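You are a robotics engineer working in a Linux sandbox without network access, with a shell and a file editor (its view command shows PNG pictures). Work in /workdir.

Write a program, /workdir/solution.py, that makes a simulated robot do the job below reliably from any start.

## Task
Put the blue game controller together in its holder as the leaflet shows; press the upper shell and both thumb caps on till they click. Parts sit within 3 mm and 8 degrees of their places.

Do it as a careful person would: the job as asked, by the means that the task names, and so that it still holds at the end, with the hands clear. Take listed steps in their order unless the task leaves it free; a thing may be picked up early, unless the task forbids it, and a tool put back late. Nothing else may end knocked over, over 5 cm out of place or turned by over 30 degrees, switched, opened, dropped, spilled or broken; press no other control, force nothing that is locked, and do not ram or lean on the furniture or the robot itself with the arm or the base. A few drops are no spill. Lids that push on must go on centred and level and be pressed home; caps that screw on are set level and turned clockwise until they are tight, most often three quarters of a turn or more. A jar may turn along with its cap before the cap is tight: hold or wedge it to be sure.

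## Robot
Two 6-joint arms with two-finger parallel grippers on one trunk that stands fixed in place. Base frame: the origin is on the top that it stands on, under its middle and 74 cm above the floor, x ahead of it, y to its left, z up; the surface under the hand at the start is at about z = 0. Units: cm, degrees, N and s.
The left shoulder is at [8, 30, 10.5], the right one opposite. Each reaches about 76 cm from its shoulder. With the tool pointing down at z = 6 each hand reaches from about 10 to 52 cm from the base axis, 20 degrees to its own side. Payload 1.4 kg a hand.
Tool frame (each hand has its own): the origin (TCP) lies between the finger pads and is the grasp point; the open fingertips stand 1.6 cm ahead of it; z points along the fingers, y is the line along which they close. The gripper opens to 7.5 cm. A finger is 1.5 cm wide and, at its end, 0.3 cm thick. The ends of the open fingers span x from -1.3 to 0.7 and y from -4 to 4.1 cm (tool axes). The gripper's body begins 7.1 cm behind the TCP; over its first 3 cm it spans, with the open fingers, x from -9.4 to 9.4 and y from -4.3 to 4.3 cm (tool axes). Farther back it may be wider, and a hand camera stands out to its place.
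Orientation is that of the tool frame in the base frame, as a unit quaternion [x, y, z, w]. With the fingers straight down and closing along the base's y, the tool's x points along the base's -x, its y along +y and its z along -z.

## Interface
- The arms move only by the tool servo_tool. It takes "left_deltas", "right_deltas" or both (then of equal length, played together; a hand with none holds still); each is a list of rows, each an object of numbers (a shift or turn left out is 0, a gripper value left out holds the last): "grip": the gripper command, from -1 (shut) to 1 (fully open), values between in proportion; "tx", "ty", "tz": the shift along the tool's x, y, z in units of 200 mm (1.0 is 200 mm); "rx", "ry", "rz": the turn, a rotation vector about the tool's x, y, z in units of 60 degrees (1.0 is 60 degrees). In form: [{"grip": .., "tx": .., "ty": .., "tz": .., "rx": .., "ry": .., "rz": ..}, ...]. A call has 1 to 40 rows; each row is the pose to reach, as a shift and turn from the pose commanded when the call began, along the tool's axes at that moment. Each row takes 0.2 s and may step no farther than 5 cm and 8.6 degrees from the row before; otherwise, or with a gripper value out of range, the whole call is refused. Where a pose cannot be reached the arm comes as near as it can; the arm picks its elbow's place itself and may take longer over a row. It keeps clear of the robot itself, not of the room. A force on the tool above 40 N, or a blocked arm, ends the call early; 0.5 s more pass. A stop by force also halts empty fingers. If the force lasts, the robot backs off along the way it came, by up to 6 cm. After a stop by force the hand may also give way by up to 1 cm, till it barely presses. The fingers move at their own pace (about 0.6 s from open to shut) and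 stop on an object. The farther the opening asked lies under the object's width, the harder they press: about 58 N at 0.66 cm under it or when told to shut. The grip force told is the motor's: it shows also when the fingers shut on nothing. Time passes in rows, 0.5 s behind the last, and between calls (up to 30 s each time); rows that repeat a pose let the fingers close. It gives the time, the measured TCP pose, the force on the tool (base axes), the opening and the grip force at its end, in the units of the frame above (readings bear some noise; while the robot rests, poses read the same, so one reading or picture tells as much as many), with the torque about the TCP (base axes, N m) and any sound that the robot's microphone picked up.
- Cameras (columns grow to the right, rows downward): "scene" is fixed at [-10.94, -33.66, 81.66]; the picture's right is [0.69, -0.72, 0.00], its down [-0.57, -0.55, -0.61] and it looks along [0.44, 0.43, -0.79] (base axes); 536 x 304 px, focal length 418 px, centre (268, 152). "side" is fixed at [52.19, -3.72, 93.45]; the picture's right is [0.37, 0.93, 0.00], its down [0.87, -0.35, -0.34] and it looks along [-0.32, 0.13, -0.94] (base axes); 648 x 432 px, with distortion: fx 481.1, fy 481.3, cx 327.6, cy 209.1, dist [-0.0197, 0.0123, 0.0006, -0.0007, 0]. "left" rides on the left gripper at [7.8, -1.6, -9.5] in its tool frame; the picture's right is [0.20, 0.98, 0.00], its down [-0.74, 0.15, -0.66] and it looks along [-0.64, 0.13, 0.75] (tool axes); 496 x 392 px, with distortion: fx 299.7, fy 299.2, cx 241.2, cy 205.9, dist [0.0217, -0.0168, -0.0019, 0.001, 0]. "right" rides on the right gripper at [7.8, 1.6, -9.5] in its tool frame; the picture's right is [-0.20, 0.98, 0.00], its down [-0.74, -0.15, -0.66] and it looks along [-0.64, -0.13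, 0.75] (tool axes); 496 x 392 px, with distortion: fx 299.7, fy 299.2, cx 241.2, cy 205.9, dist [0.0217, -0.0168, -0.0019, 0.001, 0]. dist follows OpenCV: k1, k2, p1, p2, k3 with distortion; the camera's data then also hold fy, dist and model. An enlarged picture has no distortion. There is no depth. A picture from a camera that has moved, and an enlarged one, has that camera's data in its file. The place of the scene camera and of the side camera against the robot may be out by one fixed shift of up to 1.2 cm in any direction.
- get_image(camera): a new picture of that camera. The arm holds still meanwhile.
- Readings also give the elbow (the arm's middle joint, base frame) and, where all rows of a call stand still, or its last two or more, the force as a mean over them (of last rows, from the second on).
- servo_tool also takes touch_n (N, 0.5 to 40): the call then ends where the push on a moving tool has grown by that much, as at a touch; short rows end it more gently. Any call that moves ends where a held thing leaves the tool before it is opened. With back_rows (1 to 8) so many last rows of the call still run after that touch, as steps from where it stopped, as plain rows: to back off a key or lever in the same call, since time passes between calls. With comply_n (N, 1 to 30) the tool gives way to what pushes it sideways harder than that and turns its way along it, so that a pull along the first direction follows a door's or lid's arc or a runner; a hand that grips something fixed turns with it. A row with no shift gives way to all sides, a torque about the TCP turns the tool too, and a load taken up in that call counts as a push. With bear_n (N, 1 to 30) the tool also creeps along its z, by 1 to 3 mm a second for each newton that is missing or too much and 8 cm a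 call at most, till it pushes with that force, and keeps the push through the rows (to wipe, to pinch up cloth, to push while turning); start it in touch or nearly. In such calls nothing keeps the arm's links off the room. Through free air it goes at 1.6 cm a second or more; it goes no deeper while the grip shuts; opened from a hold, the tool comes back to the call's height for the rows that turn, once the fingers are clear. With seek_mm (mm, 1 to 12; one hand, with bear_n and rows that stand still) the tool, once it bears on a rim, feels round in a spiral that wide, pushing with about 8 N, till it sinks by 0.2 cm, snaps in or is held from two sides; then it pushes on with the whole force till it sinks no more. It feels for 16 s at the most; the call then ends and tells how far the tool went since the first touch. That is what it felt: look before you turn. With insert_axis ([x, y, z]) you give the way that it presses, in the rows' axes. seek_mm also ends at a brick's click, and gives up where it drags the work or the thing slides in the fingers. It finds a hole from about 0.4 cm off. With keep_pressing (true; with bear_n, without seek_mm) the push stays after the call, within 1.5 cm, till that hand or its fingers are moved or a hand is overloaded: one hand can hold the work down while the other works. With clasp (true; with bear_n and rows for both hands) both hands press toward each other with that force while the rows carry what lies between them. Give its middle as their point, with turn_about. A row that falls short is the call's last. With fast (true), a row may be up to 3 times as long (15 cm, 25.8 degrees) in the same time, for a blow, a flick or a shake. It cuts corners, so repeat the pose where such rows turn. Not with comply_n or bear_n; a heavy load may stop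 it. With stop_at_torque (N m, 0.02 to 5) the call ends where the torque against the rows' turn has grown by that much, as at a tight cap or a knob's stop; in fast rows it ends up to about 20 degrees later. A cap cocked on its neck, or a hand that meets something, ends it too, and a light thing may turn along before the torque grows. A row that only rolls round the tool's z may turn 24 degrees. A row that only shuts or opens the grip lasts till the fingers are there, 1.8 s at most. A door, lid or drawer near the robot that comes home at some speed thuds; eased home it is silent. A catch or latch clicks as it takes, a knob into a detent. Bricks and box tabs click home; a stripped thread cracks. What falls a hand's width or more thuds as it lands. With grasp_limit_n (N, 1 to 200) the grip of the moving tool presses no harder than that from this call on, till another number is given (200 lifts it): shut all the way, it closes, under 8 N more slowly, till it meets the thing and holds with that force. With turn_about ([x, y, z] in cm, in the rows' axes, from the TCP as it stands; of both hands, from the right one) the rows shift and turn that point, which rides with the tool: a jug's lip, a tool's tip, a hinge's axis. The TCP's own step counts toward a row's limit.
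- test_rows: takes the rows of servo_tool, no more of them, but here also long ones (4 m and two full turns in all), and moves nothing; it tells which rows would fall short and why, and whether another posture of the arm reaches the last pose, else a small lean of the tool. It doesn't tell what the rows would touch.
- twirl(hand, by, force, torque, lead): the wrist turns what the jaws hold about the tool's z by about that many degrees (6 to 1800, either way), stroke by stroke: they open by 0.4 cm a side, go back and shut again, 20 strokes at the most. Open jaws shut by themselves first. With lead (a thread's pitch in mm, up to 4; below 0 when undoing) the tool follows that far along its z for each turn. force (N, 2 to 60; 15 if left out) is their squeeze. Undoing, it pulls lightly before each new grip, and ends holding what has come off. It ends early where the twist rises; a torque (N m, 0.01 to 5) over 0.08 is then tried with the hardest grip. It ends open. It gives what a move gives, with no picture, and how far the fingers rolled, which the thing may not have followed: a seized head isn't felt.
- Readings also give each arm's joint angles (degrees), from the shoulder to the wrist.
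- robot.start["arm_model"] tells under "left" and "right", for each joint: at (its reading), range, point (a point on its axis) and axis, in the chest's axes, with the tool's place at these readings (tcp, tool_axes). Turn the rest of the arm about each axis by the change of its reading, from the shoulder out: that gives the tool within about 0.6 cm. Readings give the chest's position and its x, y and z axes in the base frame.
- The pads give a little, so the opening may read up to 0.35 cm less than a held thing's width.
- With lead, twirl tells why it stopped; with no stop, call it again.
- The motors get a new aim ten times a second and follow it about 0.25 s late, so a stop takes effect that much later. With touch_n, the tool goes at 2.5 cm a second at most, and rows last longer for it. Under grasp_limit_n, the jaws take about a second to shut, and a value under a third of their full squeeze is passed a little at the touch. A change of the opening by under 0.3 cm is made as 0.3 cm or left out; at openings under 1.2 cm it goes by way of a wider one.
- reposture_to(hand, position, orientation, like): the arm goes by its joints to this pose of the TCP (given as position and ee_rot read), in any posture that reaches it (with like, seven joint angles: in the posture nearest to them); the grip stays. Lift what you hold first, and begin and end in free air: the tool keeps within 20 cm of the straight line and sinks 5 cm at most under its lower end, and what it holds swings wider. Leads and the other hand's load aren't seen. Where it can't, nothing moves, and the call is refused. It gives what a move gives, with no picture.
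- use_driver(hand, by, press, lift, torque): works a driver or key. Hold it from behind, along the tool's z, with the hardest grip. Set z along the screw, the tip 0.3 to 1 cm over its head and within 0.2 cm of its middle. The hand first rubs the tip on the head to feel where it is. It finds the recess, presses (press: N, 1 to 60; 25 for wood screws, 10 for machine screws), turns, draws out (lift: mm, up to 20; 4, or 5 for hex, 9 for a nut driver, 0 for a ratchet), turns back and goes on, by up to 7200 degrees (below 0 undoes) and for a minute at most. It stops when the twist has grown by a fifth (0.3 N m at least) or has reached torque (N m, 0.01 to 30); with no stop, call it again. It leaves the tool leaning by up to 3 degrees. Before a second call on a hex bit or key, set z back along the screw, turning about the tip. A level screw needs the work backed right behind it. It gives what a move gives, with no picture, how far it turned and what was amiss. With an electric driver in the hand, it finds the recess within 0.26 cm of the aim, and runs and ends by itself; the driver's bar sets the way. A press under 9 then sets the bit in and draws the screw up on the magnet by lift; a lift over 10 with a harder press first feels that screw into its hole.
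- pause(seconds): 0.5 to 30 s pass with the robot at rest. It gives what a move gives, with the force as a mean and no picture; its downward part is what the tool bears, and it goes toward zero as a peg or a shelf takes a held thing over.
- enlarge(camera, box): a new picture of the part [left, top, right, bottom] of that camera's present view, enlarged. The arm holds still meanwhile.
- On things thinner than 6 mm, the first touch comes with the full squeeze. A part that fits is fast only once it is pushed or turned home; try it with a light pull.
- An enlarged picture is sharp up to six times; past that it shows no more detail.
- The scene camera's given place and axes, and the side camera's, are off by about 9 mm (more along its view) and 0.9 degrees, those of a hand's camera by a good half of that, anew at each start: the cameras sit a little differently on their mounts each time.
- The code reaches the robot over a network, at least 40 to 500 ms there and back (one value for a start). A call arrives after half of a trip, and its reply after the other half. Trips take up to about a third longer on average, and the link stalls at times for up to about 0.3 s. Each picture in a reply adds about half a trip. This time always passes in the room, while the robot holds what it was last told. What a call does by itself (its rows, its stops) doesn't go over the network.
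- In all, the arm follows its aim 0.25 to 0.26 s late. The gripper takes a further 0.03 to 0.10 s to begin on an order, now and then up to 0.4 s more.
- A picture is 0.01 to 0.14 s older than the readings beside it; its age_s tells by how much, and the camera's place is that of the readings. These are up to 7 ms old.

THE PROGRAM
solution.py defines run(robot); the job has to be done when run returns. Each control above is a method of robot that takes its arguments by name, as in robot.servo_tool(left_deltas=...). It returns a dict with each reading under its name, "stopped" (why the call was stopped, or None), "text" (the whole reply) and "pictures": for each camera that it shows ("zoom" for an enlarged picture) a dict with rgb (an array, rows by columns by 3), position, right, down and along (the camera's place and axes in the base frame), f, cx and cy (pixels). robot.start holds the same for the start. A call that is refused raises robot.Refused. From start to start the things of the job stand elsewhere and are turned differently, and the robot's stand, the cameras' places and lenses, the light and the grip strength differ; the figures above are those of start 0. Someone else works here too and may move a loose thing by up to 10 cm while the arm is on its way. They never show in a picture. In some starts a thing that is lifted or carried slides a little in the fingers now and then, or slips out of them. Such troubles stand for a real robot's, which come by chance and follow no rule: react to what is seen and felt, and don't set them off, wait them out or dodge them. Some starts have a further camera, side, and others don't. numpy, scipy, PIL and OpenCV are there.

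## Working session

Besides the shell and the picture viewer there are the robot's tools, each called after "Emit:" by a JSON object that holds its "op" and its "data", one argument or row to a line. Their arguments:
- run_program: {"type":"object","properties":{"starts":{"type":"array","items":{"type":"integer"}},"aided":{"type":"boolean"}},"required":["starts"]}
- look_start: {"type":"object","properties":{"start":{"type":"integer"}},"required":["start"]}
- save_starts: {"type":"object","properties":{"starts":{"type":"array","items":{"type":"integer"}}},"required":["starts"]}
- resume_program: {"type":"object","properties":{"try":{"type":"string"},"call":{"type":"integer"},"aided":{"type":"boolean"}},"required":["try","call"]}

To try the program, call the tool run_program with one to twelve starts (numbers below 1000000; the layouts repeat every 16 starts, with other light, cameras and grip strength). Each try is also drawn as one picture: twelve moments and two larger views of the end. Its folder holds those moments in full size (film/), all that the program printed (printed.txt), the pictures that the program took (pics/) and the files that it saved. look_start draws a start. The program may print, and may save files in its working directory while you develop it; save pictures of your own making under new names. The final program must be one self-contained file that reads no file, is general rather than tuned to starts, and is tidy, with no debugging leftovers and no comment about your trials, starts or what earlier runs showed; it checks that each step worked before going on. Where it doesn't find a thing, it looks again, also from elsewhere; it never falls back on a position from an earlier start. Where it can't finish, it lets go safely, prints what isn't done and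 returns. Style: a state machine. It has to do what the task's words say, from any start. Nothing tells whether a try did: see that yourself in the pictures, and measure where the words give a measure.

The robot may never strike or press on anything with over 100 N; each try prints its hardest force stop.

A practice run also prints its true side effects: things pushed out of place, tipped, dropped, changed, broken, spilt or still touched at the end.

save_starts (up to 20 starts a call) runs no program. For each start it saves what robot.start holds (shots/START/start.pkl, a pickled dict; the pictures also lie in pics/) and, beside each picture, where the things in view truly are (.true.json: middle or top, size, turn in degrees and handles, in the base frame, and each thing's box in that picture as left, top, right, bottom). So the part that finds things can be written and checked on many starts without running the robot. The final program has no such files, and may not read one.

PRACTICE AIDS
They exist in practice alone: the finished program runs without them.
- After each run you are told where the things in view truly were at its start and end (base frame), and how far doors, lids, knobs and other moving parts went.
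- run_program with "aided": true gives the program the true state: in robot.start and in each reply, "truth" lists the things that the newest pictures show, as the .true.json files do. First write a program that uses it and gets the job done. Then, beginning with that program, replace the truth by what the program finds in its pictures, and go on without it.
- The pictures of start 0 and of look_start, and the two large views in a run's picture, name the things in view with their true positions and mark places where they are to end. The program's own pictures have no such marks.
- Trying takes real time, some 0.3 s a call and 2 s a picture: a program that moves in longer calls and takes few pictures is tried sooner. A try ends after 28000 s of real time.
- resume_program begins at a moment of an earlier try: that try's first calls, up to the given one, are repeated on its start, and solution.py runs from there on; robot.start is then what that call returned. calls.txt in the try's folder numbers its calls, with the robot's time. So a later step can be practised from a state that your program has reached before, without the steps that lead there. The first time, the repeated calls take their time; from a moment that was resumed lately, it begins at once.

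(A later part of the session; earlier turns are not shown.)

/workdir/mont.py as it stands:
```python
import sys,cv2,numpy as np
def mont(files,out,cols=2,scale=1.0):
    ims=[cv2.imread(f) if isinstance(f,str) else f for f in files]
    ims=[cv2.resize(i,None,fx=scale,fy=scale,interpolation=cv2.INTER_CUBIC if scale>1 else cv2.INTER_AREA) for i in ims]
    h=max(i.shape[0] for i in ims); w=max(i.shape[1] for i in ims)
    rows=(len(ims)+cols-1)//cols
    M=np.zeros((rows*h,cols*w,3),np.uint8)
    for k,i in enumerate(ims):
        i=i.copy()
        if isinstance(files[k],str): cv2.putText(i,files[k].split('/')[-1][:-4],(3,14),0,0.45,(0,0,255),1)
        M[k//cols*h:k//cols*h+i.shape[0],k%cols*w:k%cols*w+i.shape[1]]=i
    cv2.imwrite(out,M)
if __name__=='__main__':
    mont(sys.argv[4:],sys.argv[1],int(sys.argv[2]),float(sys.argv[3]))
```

```bash
cd /workdir && ls runs/044_start55 runs/044_start55/film; ./lg 044_start55 '#\|miss\|reckoned\|== \(plan\|approach\|come_down\|grasp\)' 200 | head -120
```

```text
runs/044_start55:
calls.txt
ck
f
film
film.png
log.txt
pics
post0113.jpg
post0354.jpg
post0625.jpg
post0798.jpg
post0974.jpg
post0995.jpg
post1038.jpg
printed.txt
solution.py
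start.pkl

runs/044_start55/film:
00_0s.png
01_49s.png
02_114s.png
03_176s.png
04_271s.png
05_418s.png
06_636s.png
07_786s.png
08_925s.png
09_1088s.png
10_1316s.png
11_1531s.png
[0 0s] == find_holder red motor (t 0)
[7 12s] == take_bearings red motor (t 0)
[12 21s] leaflet [ 3.36 17.05 0. 0. 0. 0.85]
[12 21s] == survey red motor (t 0)
[42 227s] found red motor (array([16.32, 0.03, 0. ]), 0)
[42 227s] found yellow motor (array([45.48, 20.68, 0. ]), 0)
[42 227s] found battery (array([30.45, 39.51, 0. ]), 86)
[42 227s] found board (array([18.26, 31.08, 0. ]), -88)
[42 227s] found key row (array([27.97, 9.96, 0. ]), 75)
[42 227s] found cross key (array([13.02, 24.29, 0. ]), -4)
[42 227s] found upper shell (array([35.04, -6.47, 0. ]), -86)
[42 227s] found left thumb cap (array([23.22, -9.33, 0. ]), 0)
[42 227s] found right thumb cap (array([ 37.15, -23.8 , 0. ]), 0)
[42 227s] == next_part red motor (t 0)
[42 227s] move left red motor cost 0.0 (60, 1.98, [0.0, 0.0]) open 3.6 tool yaw -75 tilt 0 from [16.32 0.03 0. ] tilt 0 spot None 
[46 234s] move left red motor cost -2.5 (60, 1.98, [0.0, 0.0]) open 3.6 tool yaw -75 tilt 0 from [16.12 -0. -0. ] tilt 0 spot None AT
[57 250s] == carry red motor (t 87)
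[61 258s] == insert red motor (t 0)
[79 302s] == release red motor (t 0)
[83 308s] == inspect red motor (t 116)
[86 312s] == next_part red motor (t 0)
[86 313s] move left yellow motor cost 0.6 (60, 1.98, [0.0, 0.0]) open 3.6 tool yaw -75 tilt 0 from [45.48 20.68 0. ] tilt 0 spot None 
[90 319s] move left yellow motor cost -1.9 (60, 1.98, [0.0, 0.0]) open 3.6 tool yaw -75 tilt 0 from [45.54 20.78 0. ] tilt 0 spot None AT
[104 335s] == carry yellow motor (t 139)
[105 336s] DROP yellow motor at [42.05 15.41 6.65] holder frame [-3.55 5.58 6.65]
[107 339s] PRINT yellow motor: the held thing left the tool
[107 339s] == recover yellow motor (t 144)
[114 344s] PRINT yellow motor: slipped out of the fingers
[114 344s] == search yellow motor (t 148)
[117 362s] == review yellow motor (t 0)
[122 371s] == next_part yellow motor (t 0)
[122 383s] move left yellow motor cost 9.8 (0, np.float64(1.99), [0.0, 0.0]) open 3.6 tool yaw 5 tilt 15 from [47.62 15.3 0.99] tilt 89 spot (array([38.65, 27.59]), -85, 89) 
[126 416s] move left yellow motor cost 8.4 (0, np.float64(1.99), [0.0, 0.0]) open 3.6 tool yaw 5 tilt 27 from [47.72 15.39 0.99] tilt 89 spot (array([37.5, 29.4]), -180, 32) AT
[140 431s] == set_aside yellow motor (t 189)
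[151 447s] move left yellow motor cost 0.0 (60, 1.98, [0.0, 0.0]) open 3.6 tool yaw 0 tilt 0 from [37.62 30.01 0. ] tilt 0 spot None 
[155 454s] move left yellow motor cost -2.5 (60, 1.98, [0.0, 0.0]) open 3.6 tool yaw -0 tilt 0 from [37.62 29.2 0. ] tilt 0 spot None AT
[168 467s] == carry yellow motor (t 223)
[172 476s] == insert yellow motor (t 0)
[187 506s] == release yellow motor (t 0)
[191 511s] == inspect yellow motor (t 249)
[194 515s] == next_part yellow motor (t 0)
[194 516s] move left battery cost 4.1 (180, 3.02, [0.0, 0.0]) open 4.6 tool yaw -94 tilt 30 from [30.45 39.51 0. ] tilt 0 spot (array([35. , 27.5]), 90, 0) 
[198 529s] move left battery cost 2.3 (180, 3.02, [0.0, 0.0]) open 4.6 tool yaw -94 tilt 30 from [30.38 39.78 0. ] tilt 0 spot (array([35. , 27.5]), 90, 0) AT
[209 540s] == set_aside battery (t 271)
[218 552s] move left battery cost 0.1 (90, 4.8, [0.0, 0.0]) open 6.4 tool yaw -0 tilt 0 from [34.92 27.42 0. ] tilt 0 spot None 
[222 562s] move left battery cost -2.4 (90, 4.8, [0.0, 0.0]) open 6.4 tool yaw -1 tilt 0 from [35.07 27.35 0. ] tilt 0 spot None AT
[235 574s] == carry battery (t 302)
[239 580s] == insert battery (t 0)
[256 617s] == release battery (t 0)
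[260 622s] == inspect battery (t 330)
[263 631s] == next_part battery (t 0)
[263 633s] move left board cost 1.7 (0, 1.58, [5, 0]) open 3.2 tool yaw -88 tilt 0 from [18.26 31.08 0. ] tilt 0 spot (array([35. , 32.5]), -60, 0) 
[267 645s] move left board cost -0.9 (0, 1.58, [5, 0]) open 3.2 tool yaw -88 tilt 0 from [18.19 30.7 -0. ] tilt 0 spot (array([35. , 32.5]), -60, 0) AT
[281 660s] == set_aside board (t 355)
[290 673s] move left board cost 0.2 (90, 2.4, [0.0, -0.8]) open 4.0 tool yaw 30 tilt 0 from [35. 32.55 0. ] tilt 0 spot None 
[294 688s] move left board cost -2.3 (90, 2.4, [0.0, -0.8]) open 4.0 tool yaw 30 tilt 0 from [34.95 32.52 0. ] tilt 0 spot None AT
[305 702s] == carry board (t 385)
[309 710s] == insert board (t 0)
[320 743s] == release board (t 0)
[324 748s] == inspect board (t 409)
[327 755s] == next_part board (t 0)
[327 755s] move left key row cost 0.2 (90, 4.39, [0.0, 0.0]) open 6.0 tool yaw -15 tilt 0 from [27.97 9.96 0. ] tilt 0 spot None 
[331 762s] move left key row cost -2.3 (90, 4.39, [0.0, 0.0]) open 6.0 tool yaw -15 tilt 0 from [27.9 9.85 -0. ] tilt 0 spot None AT
[345 776s] == carry key row (t 431)
[346 777s] DROP key row at [39.7 11.82 7.37] holder frame [0.05 3.24 7.37]
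[348 780s] PRINT key row: the held thing left the tool
[348 780s] == recover key row (t 438)
[355 785s] PRINT key row: slipped out of the fingers
[355 785s] == search key row (t 442)
[363 836s] move left key row cost -0.2 (90, 4.39, [0.0, 0.0]) open 6.0 tool yaw 0 tilt 4 from [39.8 11.68 2.52] tilt 4 spot (array([37.5, 27.5]), -120, 0) AT
[368 860s] move left key row cost -1.6 (90, 4.39, [0.0, 0.0]) open 6.0 tool yaw 0 tilt 4 from [39.78 11.66 2.55] tilt 4 spot (array([37.5, 27.5]), -120, 0) AT
[379 873s] == set_aside key row (t 484)
[390 885s] == review key row (t 497)
[405 906s] == next_part key row (t 0)
[405 906s] move left key row cost 0.2 (90, 4.39, [0.0, 0.0]) open 6.0 tool yaw -30 tilt 0 from [37.5 27.47 0. ] tilt 0 spot None 
[409 913s] move left key row cost -2.3 (90, 4.39, [0.0, 0.0]) open 6.0 tool yaw -30 tilt 0 from [37.48 27.47 0. ] tilt 0 spot None AT
[420 925s] == carry key row (t 530)
[424 933s] == insert key row (t 0)
[439 966s] == release key row (t 0)
[443 975s] == inspect key row (t 557)
[446 981s] == next_part key row (t 0)
[446 985s] move left cross key cost 5.1 (90, 2.2, [0.0, 0.0]) open 3.8 tool yaw -4 tilt 30 from [13.02 24.29 0. ] tilt 0 spot (array([22.5, 7.5]), -60, 0) 
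[450 995s] move left cross key cost 3.1 (90, 2.2, [0.0, 0.0]) open 3.8 tool yaw -3 tilt 30 from [12.83 24.27 0. ] tilt 0 spot (array([22.5, 7.5]), -60, 0) AT
[461 1006s] == set_aside cross key (t 579)
[471 1017s] move left cross key cost 0.1 (90, 2.2, [0.0, 0.0]) open 3.8 tool yaw -60 tilt 0 from [22.43 7.39 0. ] tilt 0 spot None 
[475 1024s] move left cross key cost -2.4 (90, 2.2, [0.0, 0.0]) open 3.8 tool yaw -61 tilt 0 from [22.41 7.32 0. ] tilt 0 spot None AT
[489 1037s] == carry cross key (t 611)
[493 1046s] == insert cross key (t 0)
[504 1072s] == release cross key (t 0)
[508 1084s] == inspect cross key (t 634)
[511 1091s] == next_part cross key (t 0)
[511 1092s] move right upper shell cost 0.4 (180, 5.59, [0.0, 1.8]) open 7.2 tool yaw 94 tilt 0 from [35.04 -6.47 0. ] tilt 0 spot (array([19.91, 2.5 ]), -90, 0) 
[517 1105s] move right upper shell cost -2.2 (180, 5.59, [0.0, 1.8]) open 7.2 tool yaw 93 tilt 0 from [34.91 -6.03 0. ] tilt 0 spot (array([19.91, 2.5 ]), -90, 0) AT
[528 1118s] == set_aside upper shell (t 659)
[539 1135s] move left upper shell cost 0.5 (0, 5.59, [0.0, 1.8]) open 7.2 tool yaw -90 tilt 0 from [19.95 2.59 0. ] tilt 0 spot None 
[545 1144s] move left upper shell cost -2.0 (0, 5.59, [0.0, 1.8]) open 7.2 tool yaw -89 tilt 0 from [20.09 2.05 -0. ] tilt 0 spot None AT
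[556 1156s] == carry upper shell (t 693)
[560 1168s] == insert upper shell (t 0)
[571 1221s] == release upper shell (t 0)
[575 1231s] == inspect upper shell (t 721)
[578 1241s] == press upper shell (t 0)
[595 1277s] SAYS ['heard: snap']
[597 1283s] bore 23.6
[597 1283s] == inspect upper shell (t 756)
[600 1294s] == next_part upper shell (t 0)
[600 1296s] move left left thumb cap cost 1.1 (60, 2.0, [0.0, 0.0]) open 3.6 tool yaw 15 tilt 0 from [23.22 -9.33 0. ] tilt 0 spot None 
[604 1302s] move left left thumb cap cost -1.5 (60, 2.0, [0.0, 0.0]) open 3.6 tool yaw 15 tilt 0 from [23.11 -9.32 -0. ] tilt 0 spot None AT
[616 1314s] == carry left thumb cap (t 779)
[617 1317s] DROP left thumb cap at [38.41 16.82 7.07] holder frame [-4.94 1.92 7.07]
[619 1321s] PRINT left thumb cap: the held thing left the tool
[619 1321s] == recover left thumb cap (t 786)
[626 1326s] PRINT left thumb cap: slipped out of the fingers
[626 1326s] == search left thumb cap (t 790)
[634 1387s] move left left thumb cap cost 16.4 (0, np.float64(2.01), [0.0, 0.0]) open 3.6 tool yaw -8 tilt 0 from [38.23 15.96 4.04] tilt 70 spot (array([35.79, 27.39]), -99, 70) 
[639 1428s] move left left thumb cap cost 13.9 (0, np.float64(2.01), [0.0, 0.0]) open 3.6 tool yaw -8 tilt 0 from [38.26 15.9 3.95] tilt 70 spot (array([35.79, 27.39]), -95, 70) AT
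[650 1446s] == set_aside left thumb cap (t 840)
[661 1458s] == review left thumb cap (t 853)
[661 1458s] == next_part left thumb cap (t 853)
[661 1461s] move left left thumb cap cost 2.1 (0, np.float64(2.01), [0.0, 0.0]) open 3.6 tool yaw -8 tilt 43 from [35.8 27.37 0.58] tilt 70 spot (array([35., 35.]), -177, 0) 
[665 1476s] move left left thumb cap cost -1.7 (0, np.float64(2.01), [0.0, 0.0]) open 3.6 tool yaw -6 tilt 27 from [35.98 27.42 0.53] tilt 66 spot (array([34.93, 34.89]), 152, 9) AT
```

```bash
cd /workdir && ./lg 044_start55 '#\|miss\|reckoned\|== \(plan\|approach\|come_down\|grasp\)' 200 | sed -n 121,160p; python3 mont.py /tmp/a.png 3 0.8 runs/044_start55/film/0[6-9]*.png runs/044_start55/film/1*.png
```

```text
[676 1488s] == set_aside left thumb cap (t 872)
[686 1505s] move left left thumb cap cost 0.0 (60, 2.0, [0.0, 0.0]) open 3.6 tool yaw 2 tilt 0 from [34.99 34.99 0. ] tilt 0 spot None 
[690 1513s] move left left thumb cap cost -2.5 (60, 2.0, [0.0, 0.0]) open 3.6 tool yaw 15 tilt 0 from [34.97 34.98 -0. ] tilt 0 spot None AT
[701 1524s] == carry left thumb cap (t 905)
[705 1534s] == insert left thumb cap (t 0)
[720 1582s] == release left thumb cap (t 0)
[724 1592s] == inspect left thumb cap (t 935)
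[727 1601s] == press left thumb cap (t 0)
[757 1743s] bore 35.4
[757 1743s] == inspect left thumb cap (t 982)
[760 1749s] == press left thumb cap (t 0)
[789 1904s] bore 34.6
[789 1904s] == inspect left thumb cap (t 1029)
[792 1909s] PRINT left thumb cap: it doesn't click
[792 1909s] == recover left thumb cap (t 0)
[798 1915s] move left left thumb cap cost 0.3 (90, 2.0, [0.0, 0.0]) open 3.6 tool yaw -45 tilt 0 from [38.35 16.88 3.39] tilt 0 spot (array([35. , 27.5]), -150, 0) AT
[803 1967s] move left left thumb cap cost 7.9 (90, 2.0, [0.0, 0.0]) open 3.6 tool yaw 0 tilt 5 from [38.37 16.89 2.97] tilt 10 spot (array([35. , 27.5]), -150, 0) 
[808 2000s] move left left thumb cap cost -2.5 (90, 2.0, [0.0, 0.0]) open 3.6 tool yaw -15 tilt 13 from [38.52 16.98 3.41] tilt 2 spot (array([37.5, 27.5]), -150, 0) AT
[822 2019s] == set_aside left thumb cap (t 1079)
[833 2033s] == review left thumb cap (t 1092)
[833 2033s] == next_part left thumb cap (t 1092)
[833 2034s] move left left thumb cap cost -0.7 (60, 2.0, [0.0, 0.0]) open 3.6 tool yaw -60 tilt 0 from [37.62 27.49 0. ] tilt 0 spot None AT
[837 2038s] move left left thumb cap cost -2.3 (60, 2.0, [0.0, 0.0]) open 3.6 tool yaw -45 tilt 0 from [37.7 27.65 -0. ] tilt 0 spot None AT
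[851 2055s] == carry left thumb cap (t 1112)
[855 2064s] == insert left thumb cap (t 0)
[873 2132s] SAYS ['left hand out of reach, approached as far as the arm can: row 1 (row 1: joint 4 at its end (1 is at the shoulder); short by 0.4 cm and 1.0 degrees)']
[888 2177s] == release left thumb cap (t 0)
[892 2184s] SAYS ['left hand out of reach, approached as far as the arm can: row 1 (row 1: joint 4 at its end (1 is at the shoulder); short by 0.6 cm and 0.0 degrees)']
[892 2184s] == inspect left thumb cap (t 1172)
[895 2189s] == press left thumb cap (t 0)
[925 2285s] bore 36.0
[925 2285s] == inspect left thumb cap (t 1225)
[928 2288s] == press left thumb cap (t 0)
[940 2316s] SAYS ['heard: snap']
[942 2325s] bore 19.4
[942 2325s] == inspect left thumb cap (t 1255)
[945 2329s] == next_part left thumb cap (t 0)
[945 2329s] move right right thumb cap cost 0.0 (90, 2.0, [0.0, 0.0]) open 3.6 tool yaw 15 tilt 0 from [ 37.15 -23.8 0. ] tilt 0 spot (array([22.5, 0. ]), 0, 0) 
[946 2331s] SAYS ['left hand out of reach, approached as far as the arm can: row 1 (row 1: joint 4 at its end (1 is at the shoulder); short by 1.9 cm and 4.0 degrees)']
[947 2331s] SAYS ['left hand out of reach, approached as far as the arm can: row 2 (row 2: joint 4 at its end (1 is at the shoulder); short by 0.9 cm and 2.0 degrees)']
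```

View /workdir/runs/044_start55/film.png

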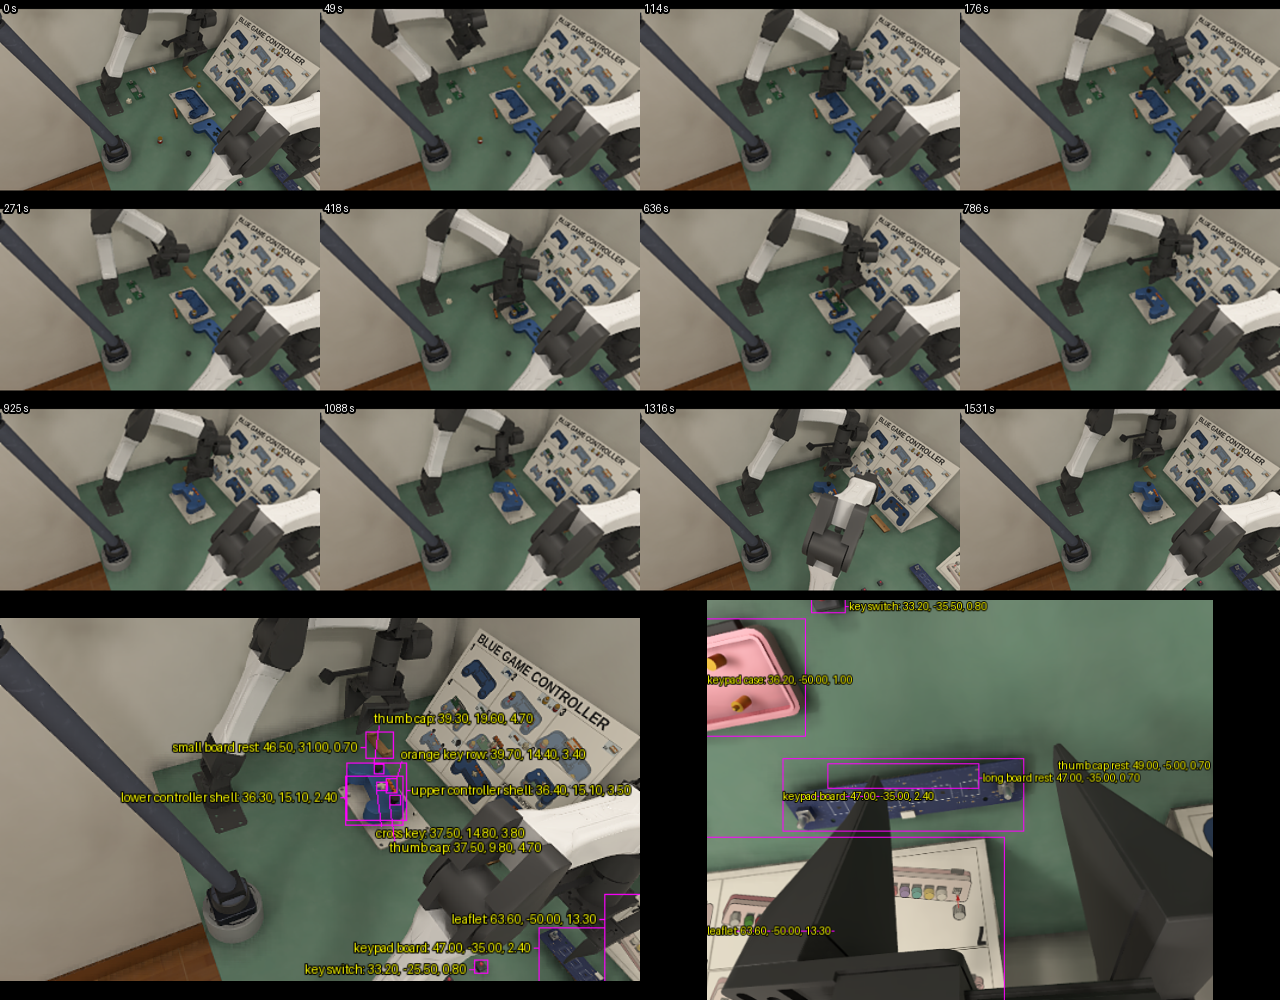

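```bash
cd /workdir && grep -n "" runs/044_start55/log.txt | awk -F'[][ ]' '{c=$2+0} c>=701 && c<=835' | sed 's/ err .*//; s/  */ /g' | cut -c1-210
```

```text
496:[701 1524s] == carry left thumb cap (t 905)
497:[705 1532s] #286 fit_held assembly score 0.58 n 185 at [38.29 16.97 6.33] yaw -90.3 tilt 0.2 moved [-0.11 0.03 0.15 -0.14 0.09 0. ] 
498:[705 1534s] #287 measure assembly score 0.51 n 967 at [36.21 14.76 0.75] yaw -88.8 tilt 3.2 moved [-0.23 0.89 0.75 3.21 0.48 1.52] 
499:[705 1534s] miss [ 0.3 -2.58 1.94 -3.17 -0.25 -1.55] F [-5.9 2.1 -2.3] grip [-0. 0.08 0.16 -0.15 0.5 0. ]
500:[705 1534s] == insert left thumb cap (t 0)
501:[709 1541s] #288 fit_held assembly score 0.54 n 188 at [38.25 16.92 4.61] yaw -90.2 tilt 0.2 moved [-0.11 0.03 0.15 -0.08 0.07 0. ] 
502:[709 1543s] #289 measure assembly score 0.65 n 570 at [36.53 12.13 0.1 ] yaw -89.9 tilt 0.2 moved [0.07 0.24 0.1 0.1 0.21 0.46] 
503:[709 1543s] miss [-0.05 -0.24 0.98 -0.22 -0.02 -0.35] F [ 1. -1.4 0.4] grip [ 0. 0.08 0.17 -0.22 0.42 0. ]
504:[712 1548s] #290 fit_held assembly score 0.57 n 187 at [38.16 16.92 4.67] yaw -90.4 tilt 0.4 moved [-0.09 0.04 0.14 0.18 -0.11 -0. ] 
505:[712 1552s] #291 measure assembly score 0.73 n 527 at [36.42 11.9 0.01] yaw -90.3 tilt 0.1 moved [-0.03 0.01 0.01 0.07 -0.13 0.04] 
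506:[712 1552s] miss [-0.06 0. 1.13 0.28 0.12 -0.14] F [-0.2 -0.3 -1.6] grip [-0.01 0.07 0.17 -0.11 0.6 0. ]
507:[716 1560s] #292 fit_held assembly score 0.52 n 192 at [38.48 16.94 3.89] yaw -90.4 tilt 0.9 moved [-0.09 0.03 0.12 -0.02 -0.04 -0. ] 
508:[716 1563s] #293 measure assembly score 0.69 n 471 at [36.51 11.87 -0.03] yaw -90.4 tilt 1.1 moved [ 0.05 -0.02 -0.03 -0.52 0.92 -0.07] 
509:[716 1563s] miss [ 0.09 0.02 0.5 0.38 -1.81 -0.06] F [1.4 0.1 3.5] grip [-0.01 0.07 0.18 -0.07 0.58 0. ]
510:[720 1571s] #294 fit_held assembly score 0.47 n 202 at [38.22 17.01 4.22] yaw -89.9 tilt 0.9 moved [-0.36 0.11 0.42 0.82 1.46 0.02] 
511:[720 1578s] #295 fit_held assembly score 0.49 n 204 at [38.21 17.02 4.24] yaw -89.9 tilt 1.3 moved [-0.03 0.02 0.03 0.3 0.23 0. ] 
512:[720 1582s] #296 measure assembly score 0.62 n 529 at [36.57 11.94 0.3 ] yaw -91.6 tilt 1.2 moved [ 0.11 0.05 0.3 0.44 -1.09 -1.29] 
513:[720 1582s] miss [0.02 0.06 0.03 0.38 1.46 1.68] F [ 0.7 -0.4 1.7] grip [-0.02 0.02 0.18 -1.52 1.41 0.01]
514:[720 1582s] == release left thumb cap (t 0)
515:[724 1592s] == inspect left thumb cap (t 935)
516:[727 1600s] #297 sight_seat assembly score 0.74 n 525 at [36.38 11.8 -0.23] yaw -90.1 tilt 0.4 moved [-0.07 -0.09 -0.23 0.14 -0.34 0.26] 
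517:[727 1601s] #298 sits left thumb cap score 0.64 n 208 at [38.59 16.86 3.27] yaw -90.3 tilt 0.3 moved [ 0.23 -0.02 -0.12 0.23 -0.26 0. ] 
518:[727 1601s] reckoned off [0.05 0.05 0.18] shift [-0.18 0.07 0.3 ]
519:[727 1601s] == press left thumb cap (t 0)
520:[757 1743s] bore 35.4
521:[757 1743s] == inspect left thumb cap (t 982)
522:[760 1748s] #299 sight_seat assembly score 0.33 n 498 at [36.35 11.87 0.01] yaw -96.8 tilt 0.6 moved [-0.11 -0.02 0.01 -0.57 0.07 -6.44] 
523:[760 1749s] #300 sits left thumb cap score 0.46 n 212 at [38.5 17. 3.08] yaw -90.3 tilt 0.1 moved [ 0.14 0.12 -0.31 -0.14 -0.01 -0. ] 
524:[760 1749s] reckoned off [ 0.03 0.14 -0.12] shift [-0.11 0.02 0.2 ]
525:[760 1749s] == press left thumb cap (t 0)
526:[789 1904s] bore 34.6
527:[789 1904s] == inspect left thumb cap (t 1029)
528:[792 1908s] #301 sight_seat assembly score 0.32 n 530 at [36.09 11.96 0.01] yaw -94.4 tilt 0.7 moved [-0.37 0.07 0.01 -0.62 0.41 -4.12] 
529:[792 1909s] #302 sits left thumb cap score 0.45 n 225 at [38.54 16.95 3.04] yaw -90.3 tilt 2.2 moved [ 0.19 0.07 -0.35 -2.06 0.84 0. ] 
530:[792 1909s] reckoned off [ 0.04 0.14 -0.06] shift [-0.16 0.03 0.29]
531:[792 1909s] PRINT left thumb cap: it doesn't click
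532:[792 1909s] == recover left thumb cap (t 0)
533:[798 1914s] == plan left thumb cap (t 0)
534:[798 1915s] move left left thumb cap cost 0.3 (90, 2.0, [0.0, 0.0]) open 3.6 tool yaw -45 tilt 0 from [38.35 16.88 3.39] tilt 0 spot (array([35. , 27.5]), -150, 0) AT
535:[798 1915s] == approach left thumb cap (t 0)
536:[801 1926s] #303 sight_holder assembly score 0.32 n 509 at [36.41 11.82 -0.02] yaw -89.8 tilt 0.6 moved [ 0.08 0.13 -0.02 -0.39 0.47 0.56] 
537:[802 1953s] #304 locate left thumb cap score 0.61 n 139 at [38.37 16.89 2.97] yaw 0.2 tilt 10.3 moved [ 0.48 -0.33 -0.82 -1.86 -3.91 0.46] left
538:[803 1967s] move left left thumb cap cost 7.9 (90, 2.0, [0.0, 0.0]) open 3.6 tool yaw 0 tilt 5 from [38.37 16.89 2.97] tilt 10 spot (array([35. , 27.5]), -150, 0) 
539:[803 1967s] == approach left thumb cap (t 0)
540:[806 1977s] #306 sight_holder assembly score 0.60 n 396 at [36.28 11.83 0.26] yaw -90.6 tilt 8.5 moved [-0.45 -0.07 0.26 -2.3 8.14 -0.24] 
541:[807 1995s] #307 locate left thumb cap score 0.61 n 130 at [38.52 16.98 3.41] yaw -0.0 tilt 1.6 moved [ 0.15 0.05 -0.24 0.32 1.55 -0. ] left
542:[808 2000s] move left left thumb cap cost -2.5 (90, 2.0, [0.0, 0.0]) open 3.6 tool yaw -15 tilt 13 from [38.52 16.98 3.41] tilt 2 spot (array([37.5, 27.5]), -150, 0) AT
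543:[809 2000s] == come_down left thumb cap (t 0)
544:[811 2003s] #309 come_down left thumb cap score 0.58 n 297 at [38.76 16.88 3.31] yaw -105.0 tilt 1.2 moved [ 0.24 -0.09 -0.09 0.06 -0.42 -0. ] 
545:[813 2006s] #310 come_down left thumb cap score 0.62 n 287 at [38.64 16.82 3.16] yaw -105.0 tilt 1.1 moved [-0.12 -0.06 -0.16 -0.17 -0.07 0. ] 
546:[815 2008s] #311 come_down left thumb cap score 0.54 n 302 at [38.27 16.69 3.15] yaw -105.0 tilt 1.3 moved [-0.37 -0.13 -0.01 0.29 0.06 -0.01] 
547:[819 2011s] == grasp left thumb cap (t 1075)
548:[821 2013s] #312 fit_held assembly score 0.47 n 249 at [38.31 16.72 3.1 ] yaw -105.0 tilt 0.9 moved [ 0.03 0.02 -0.05 -0.88 -0.27 0.01] 
549:[821 2015s] #313 fit_held assembly score 0.47 n 247 at [38.32 16.72 3.09] yaw -105.0 tilt 0.9 moved [ 0.02 -0. -0.01 -0.15 -0.11 0. ] 
550:[822 2019s] == set_aside left thumb cap (t 1079)
551:[826 2025s] #315 fit_held assembly score 0.50 n 260 at [36.47 29.01 6.39] yaw -149.9 tilt 0.6 moved [-0.15 0.18 0.19 -0.23 -0.49 -0. ] 
552:[833 2033s] == plan left thumb cap (t 1092)
553:[833 2033s] == review left thumb cap (t 1092)
554:[833 2033s] == next_part left thumb cap (t 1092)
555:[833 2033s] == plan left thumb cap (t 1092)
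556:[833 2034s] move left left thumb cap cost -0.7 (60, 2.0, [0.0, 0.0]) open 3.6 tool yaw -60 tilt 0 from [37.62 27.49 0. ] tilt 0 spot None AT
557:[833 2034s] == approach left thumb cap (t 1092)
```

```bash
cd /workdir/runs/044_start55 && python3 ../../mont.py /tmp/a.png 2 0.8 f/293_*.jpg f/296_*.jpg f/297_*.jpg f/298_*.jpg f/299_*.jpg f/300_*.jpg f/301_*.jpg f/302_*.jpg; sed -n 725,760p calls.txt | cut -c1-200
```

```text
725 936.2 s servo_tool
726 936.5 s get_image
727 937.1 s enlarge
728 943.9 s servo_tool
729 945.0 s servo_tool
730 946.0 s servo_tool
731 947.0 s servo_tool
732 948.4 s servo_tool
733 949.8 s servo_tool
734 951.2 s servo_tool
735 952.6 s servo_tool
736 954.1 s servo_tool
737 955.5 s servo_tool
738 957.0 s servo_tool
739 958.4 s servo_tool
740 959.8 s servo_tool
741 961.2 s servo_tool
742 962.6 s servo_tool
743 963.7 s servo_tool
744 964.8 s servo_tool
745 965.9 s servo_tool
746 966.9 s servo_tool
747 967.9 s servo_tool
748 968.9 s servo_tool
749 969.9 s servo_tool
750 970.9 s servo_tool
751 972.0 s servo_tool
752 973.0 s servo_tool
753 974.0 s servo_tool
754 975.0 s servo_tool
755 976.0 s servo_tool
756 980.5 s servo_tool
757 981.9 s servo_tool
758 983.5 s servo_tool
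759 983.8 s get_image
760 984.4 s enlarge
```

View /tmp/a.png

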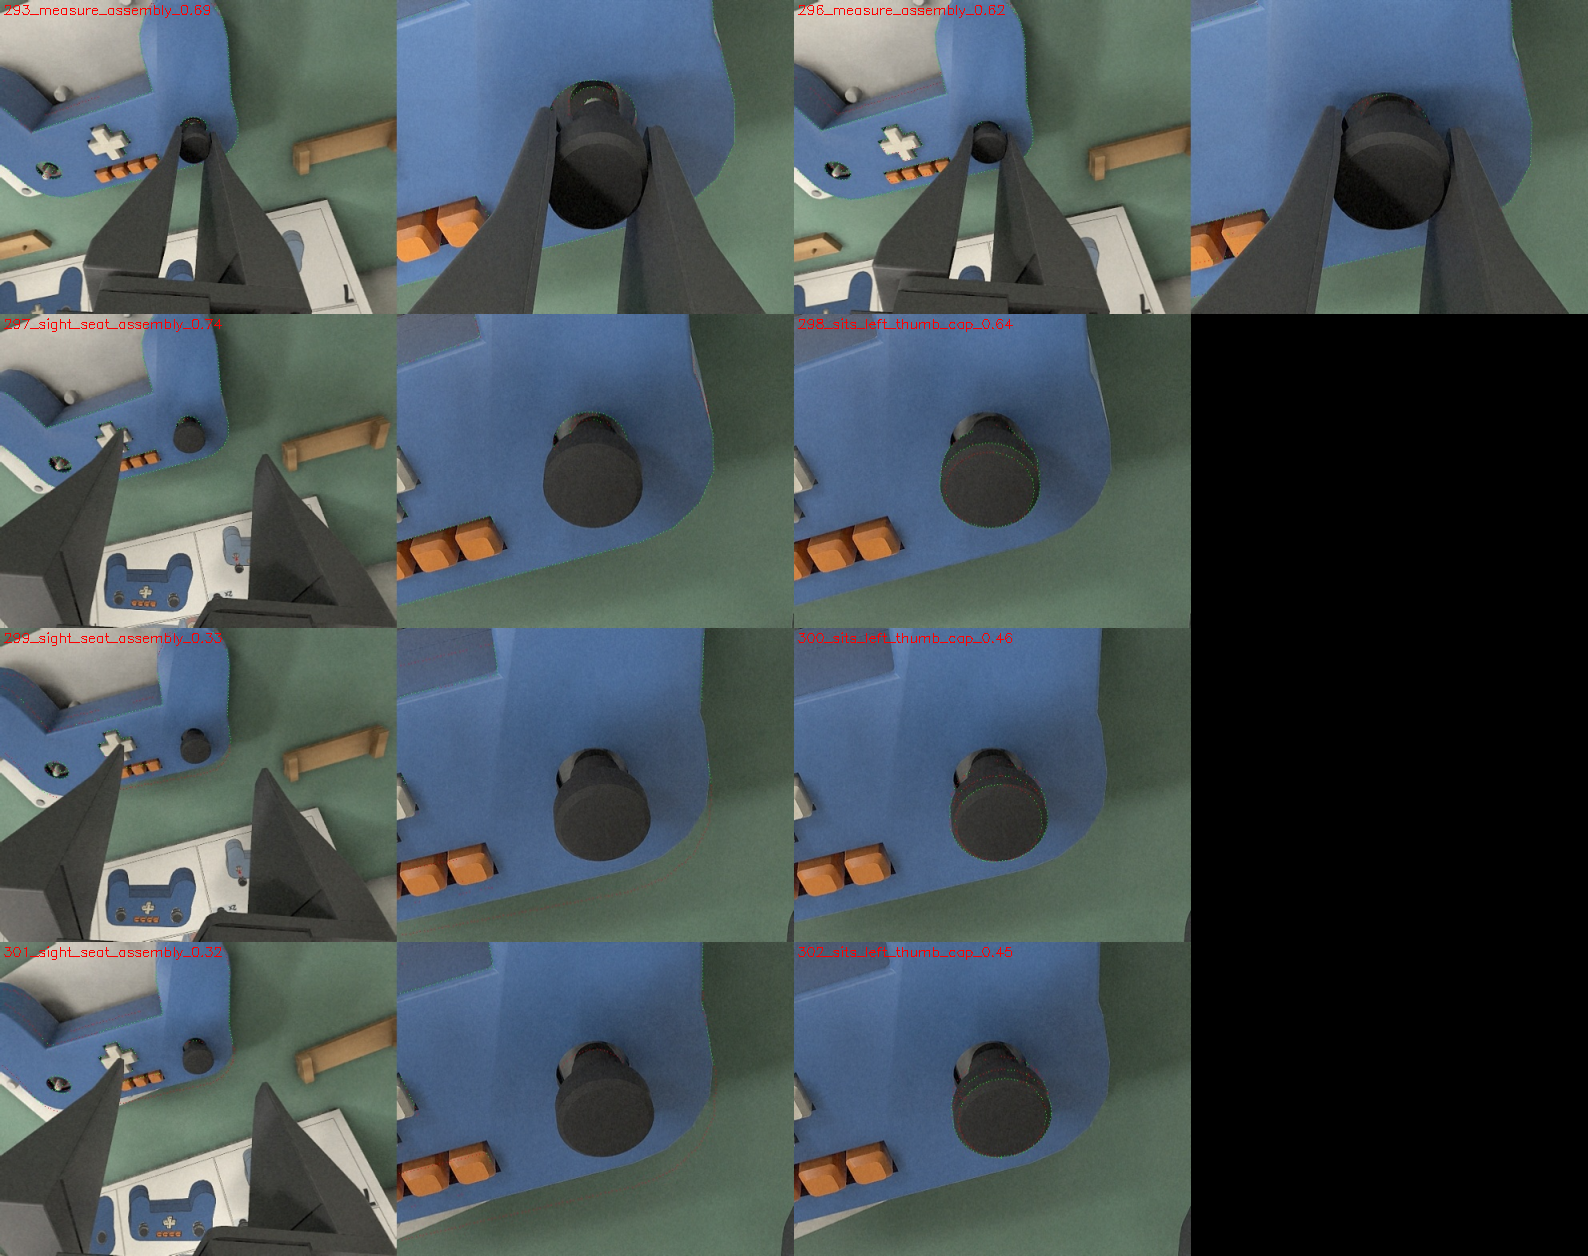

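```bash
cd /workdir && cat dev/load.py dev/t8.py | head -90; cat src/c_models.py
```

```text
import pickle,sys,time,json,os,glob
sys.path.insert(0,'/workdir'); sys.path.insert(0,'/workdir/dev')
for f in sorted(glob.glob('/workdir/src/[a-z]_*.py')): exec(compile(open(f).read(),f,'exec'))
from layouts import *
np.set_printoptions(precision=2,suppress=True,linewidth=200)
class FakeRobot:
    Refused=KeyError
    def __init__(s,st): s.start=pickle.load(open(f'/workdir/shots/{st}/start.pkl','rb'))
    def get_image(s,camera): return dict(s.start,text='')
    def enlarge(s,camera,box):
        v=View(s.start['pictures'][camera]); k=v.width/(box[2]-box[0])
        M=np.float32([[k,0,-k*box[0]+(k-1)/2],[0,k,-k*box[1]+(k-1)/2]])
        return {'text':'','pictures':{'zoom':dict(rgb=cv2.warpAffine(v.rgb,M,(v.width,v.height),flags=cv2.INTER_CUBIC),f=v.f*k,cx=k*(v.centre[0]+.5-box[0]),cy=k*(v.centre[1]+.5-box[1]))}}
def draw(view,placed,gamma=0.8,scale=1):
    im=np.clip(255*(np.maximum(view.rgb,0)/255)**gamma,0,255).astype('u1')[...,::-1].copy()
    if scale!=1: im=cv2.resize(im,None,fx=scale,fy=scale,interpolation=cv2.INTER_CUBIC)
    for k,(mesh,T) in enumerate(placed):
        e=Edges(view,mesh,T,placed[:k]+placed[k+1:],spacing=4)
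        if len(e):
            e.search(3); g,b=e.match(T,1.2)
            for p,bb in zip(e.pixels,b): cv2.circle(im,tuple(np.round((p+0.5)*scale-0.5).astype(int)),1 if scale>1.4 else 0,(0,255,0) if bb>0.4 else (0,0,255),-1)
    return im
def grid(ims,cols,path='/tmp/m.png'):
    h=max(i.shape[0] for i in ims); w=max(i.shape[1] for i in ims)
    ims=[np.pad(i,((0,h-i.shape[0]),(0,w-i.shape[1]),(0,0))) for i in ims]
    ims+=[ims[0]*0]*(-len(ims)%cols)
    cv2.imwrite(path,np.vstack([np.hstack(ims[i:i+cols]) for i in range(0,len(ims),cols)]))
def loadfit(p):
    d=pickle.load(open(p,'rb')); vs=[]
    for v in d['views']:
        V=View.__new__(View); V.rgb=cv2.imdecode(v['jpg'],1).astype(np.float32); V.height,V.width=V.rgb.shape[:2]; V.f,V.centre,V.pose=v['f'],v['centre'],v['pose']; vs.append(V)
    def M(x): m=Mesh(); vars(m).update(x); return m
    return vs,M(d['mesh']),d['guess'],d['slack'],[(M(m),T) for m,T in d['others']],d['pose']
exec(open('/workdir/dev/load.py').read())
exec(open('/workdir/src/d_fit.py').read().replace('        self.points, self.pixels, self.normals =','        self.line, self.share = line[keep], share[keep]\n        self.points, self.pixels, self.normals ='))
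src=open('/workdir/dev/lib.py').read(); exec(src[src.index('def calib'):src.index('def savepar')])
def unpack(d):
    v=View.__new__(View); v.rgb=cv2.imdecode(d['jpg'],1).astype('f4'); v.height,v.width=v.rgb.shape[:2]; v.f=d['f']; v.centre=d['centre']; v.pose=d['pose']; return v
def mk(d):
    m=Mesh(); vars(m).update(d); m.kinds=d.get("kinds",np.zeros(len(m.faces),int)); return m
def loadfit(f):
    d=pickle.load(open(f,'rb')); d['views']=[unpack(v) for v in d['views']]
    if 'others' in d: d['others']=[(mk(m),T) for m,T in d['others']]; d['mesh']=mk(d['mesh'])
    return d
# ---------------------------------------------------------------- the things of the job
# The holder's frame lies on the table under the lower shell: x runs along the controller
# to the robot's right, y away from the robot.  A part's frame lies in its underside.

TABLE, BLACK, GREY, WHITE = (85, 125, 100), (42, 42, 44), (165, 165, 165), (205, 205, 200)
BLUE, DEEP_BLUE, ORANGE = (55, 100, 170), (42, 78, 135), (225, 120, 40)

HALF_OUTLINE = np.array([(3.77, -0.97), (4.07, -2.81), (4.33, -3.53), (4.85, -4.10), (5.56, -4.42), (6.33, -4.44),
                         (7.05, -4.16), (7.59, -3.65), (7.91, -2.97), (7.94, -2.23), (7.46, 0.83), (7.50, 2.36),
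                         (7.32, 3.27), (6.85, 3.97), (6.14, 4.45), (5.30, 4.62)])
OUTLINE = np.vstack([HALF_OUTLINE, HALF_OUTLINE[::-1] * (-1, 1)])
FLOOR, RIM, POST_TOP, LEAFLET_SETBACK = 0.9, 1.81, 2.1, 17.15


def leaflet_mesh():
    """The leaflet's sheet, which leans back from the middle of its lower edge."""
    return joined([(Mesh().prism(WHITE, oblong(42, 28.6, 0, 14.3), -0.3, 0), pose((0, 0, 0.1), turn((68, 0, 0))))])


def plate_mesh():
    mesh = Mesh().prism((200, 200, 195), oblong(18.92, 12.33, radius=0.77), 0, 0.6)
    pins = [(0, 5.07), (0, -1.42)]
    for side in (1, -1):
        pins += [(side * 4.49, 5.07), (side * 8.05, -0.06), (side * 6.24, -4.89)]
        for y in (5.4, -5.38):
            mesh.patch((150, 150, 150), circle(0.4, side * 8.7, y, 12), 0.6)
    for x, y in pins:
        mesh.loft((200, 200, 195), (circle(0.4, x, y, 10), 0.6), (circle(0.32, x, y, 10), 1.42))
    return mesh


def lower_shell_mesh():
    inner = inset(OUTLINE, 0.23)
    mesh = Mesh().loft(BLUE, (inset(OUTLINE, 0.045), 0.6), (OUTLINE, RIM), (inner, RIM), (inner, FLOOR, DEEP_BLUE))
    for side in (1, -1):
        ring, well = circle(1.24, side * 5.92, -2.36), circle(1.033, side * 5.92, -2.36)
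        mesh.loft(BLUE, (ring, FLOOR), (ring, 1.515), (well, 1.515), (well, FLOOR + 0.01, DEEP_BLUE))
        mesh.prism(BLUE, oblong(4.37, 0.22, 0, 1.8 + side * 1.67), FLOOR, 1.25)
        mesh.prism(BLUE, oblong(0.22, 2.3, side * 2.6, 1.8), FLOOR, 1.25)
        for y in (0.33, 3.43):
            mesh.prism(BLUE, circle(0.35, side * 3.5, y, 12), FLOOR, POST_TOP)
        mesh.prism(BLUE, circle(0.187, side * 3.5, 3.43, 10), POST_TOP, 2.7)
    return mesh


def motor_mesh(band, weight):
    body = circle(0.99, corners=28)
    mesh = Mesh().loft((60, 70, 70), (body, 0), (body, 0.23, band), (body, 1.47, (115, 150, 135)),
                       (body, 1.73, (170, 170, 175)))
    return mesh.prism((150, 110, 25), circle(weight, corners=28), 1.885, 2.3)


def battery_mesh():
    mesh = Mesh().prism(WHITE, oblong(4.8, 3.02, radius=0.185), 0, 1.0)
    for y in (1.0, -1.0):
        mesh.patch(ORANGE, oblong(4.2, 0.5, 0, y), 1.0)
    return mesh.patch(ORANGE, circle(0.33, corners=12), 1.0)


def board_mesh():
    mesh = Mesh().prism((30, 85, 45), oblong(12.4, 4.4, radius=0.57), 0, 0.16)
    for outer, inner in ((oblong(2.395, 2.395, 0, -0.8, 0.29), oblong(1.477, 1.477, 0, -0.8, 0.01)),
                         (oblong(5.49, 1.39, 0, 1.448, 0.2), oblong(5.075, 0.98, 0, 1.448, 0.01))):
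        mesh.loft(GREY, (outer, 0.16), (outer, 0.58), (inner, 0.58), (inner, 0.255, (125, 125, 125)))
    for x in (5.0, -5.0):
        box, stick = oblong(1.58, 1.58, x), circle(0.21, x, 0, 10)
        mesh.loft((80, 100, 85), (box, 0.16), (box, 1.067, GREY))
        mesh.prism(BLACK, circle(0.44, x, 0, 12), 1.067, 1.29)
        mesh.loft(WHITE, (stick, 1.29), (stick, 1.95), (circle(0.12, x, 0, 10), 2.09))
    return mesh


def key_row_mesh():
    strip = oblong(5.0, 0.9)
    mesh = Mesh().loft((75, 75, 78), (strip, 0), (strip, 0.52, (50, 50, 52)))
    for x in 1.157 * np.arange(-1.5, 2):
        key, crown = oblong(0.92, 0.835, x, 0, 0.145), oblong(0.6, 0.52, x, 0, 0.08)
        mesh.loft((255, 140, 40), (key, 0.52), (key, 1.48), (crown, 1.7, (220, 120, 38)))
    return mesh


def cross_key_mesh():
    side, disc, arms = (185, 182, 150), circle(1.25, corners=24), cross(2.21, 0.806)
    mesh = Mesh().prism(side, oblong(1.4, 1.4), 0, 0.3).loft(side, (disc, 0.3), (disc, 0.51, (160, 157, 130)))
    return mesh.loft(side, (arms, 0.51), (arms, 1.51, (175, 172, 142)), (inset(arms, 0.126), 1.7, (190, 187, 155)))


def upper_shell_mesh():
    top, dark = 1.83, (22, 34, 50)
    mesh = Mesh().loft((65, 110, 185), (OUTLINE, 0), (OUTLINE, top), kind=PIERCED)
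    for hole in (circle(0.77, 5.0, 1.86), circle(0.77, -5.0, 1.86), cross(2.37, 0.97, 0, 1.07),
                 oblong(4.52, 0.93, 0, 3.295)):
        mesh.patch(dark, hole, top, MOUTH).patch(dark, hole, top - 0.25, MOUTH)
    return mesh


def cap_mesh():
    stem, head, crown = (circle(radius, corners=24) for radius in (0.58, 1.0, 0.88))
    return Mesh().loft(BLACK, (stem, 0), (stem, 1.04), (head, 1.04), (head, 1.565, (50, 50, 52)),
                       (crown, 1.7, (56, 56, 58)))


def finger_mesh(opening):
    """Both fingers in the tool frame: wedges whose straight edge faces the hand camera."""
    mesh = Mesh()
    for side in (1, -1):
        rings = []
        for z, back, thickness in ((-7.5, -6.4, 2.38), (-4.78, -6.4, 2.38), (-2.67, -4.36, 1.47),
                                   (-0.86, -2.86, 0.71), (1.6, -0.44, 0.26)):
            front, inner = 0.7 - 0.014 * (1.6 - z), 0.054 * (1.6 - z) - 0.05
            middle = side * (opening + thickness + inner) / 2
            rings.append((oblong(front - back, thickness - inner, (front + back) / 2, middle), z))
        mesh.loft(BLACK, *rings)
    return mesh


PLATE, LOWER_SHELL = plate_mesh(), lower_shell_mesh()
```

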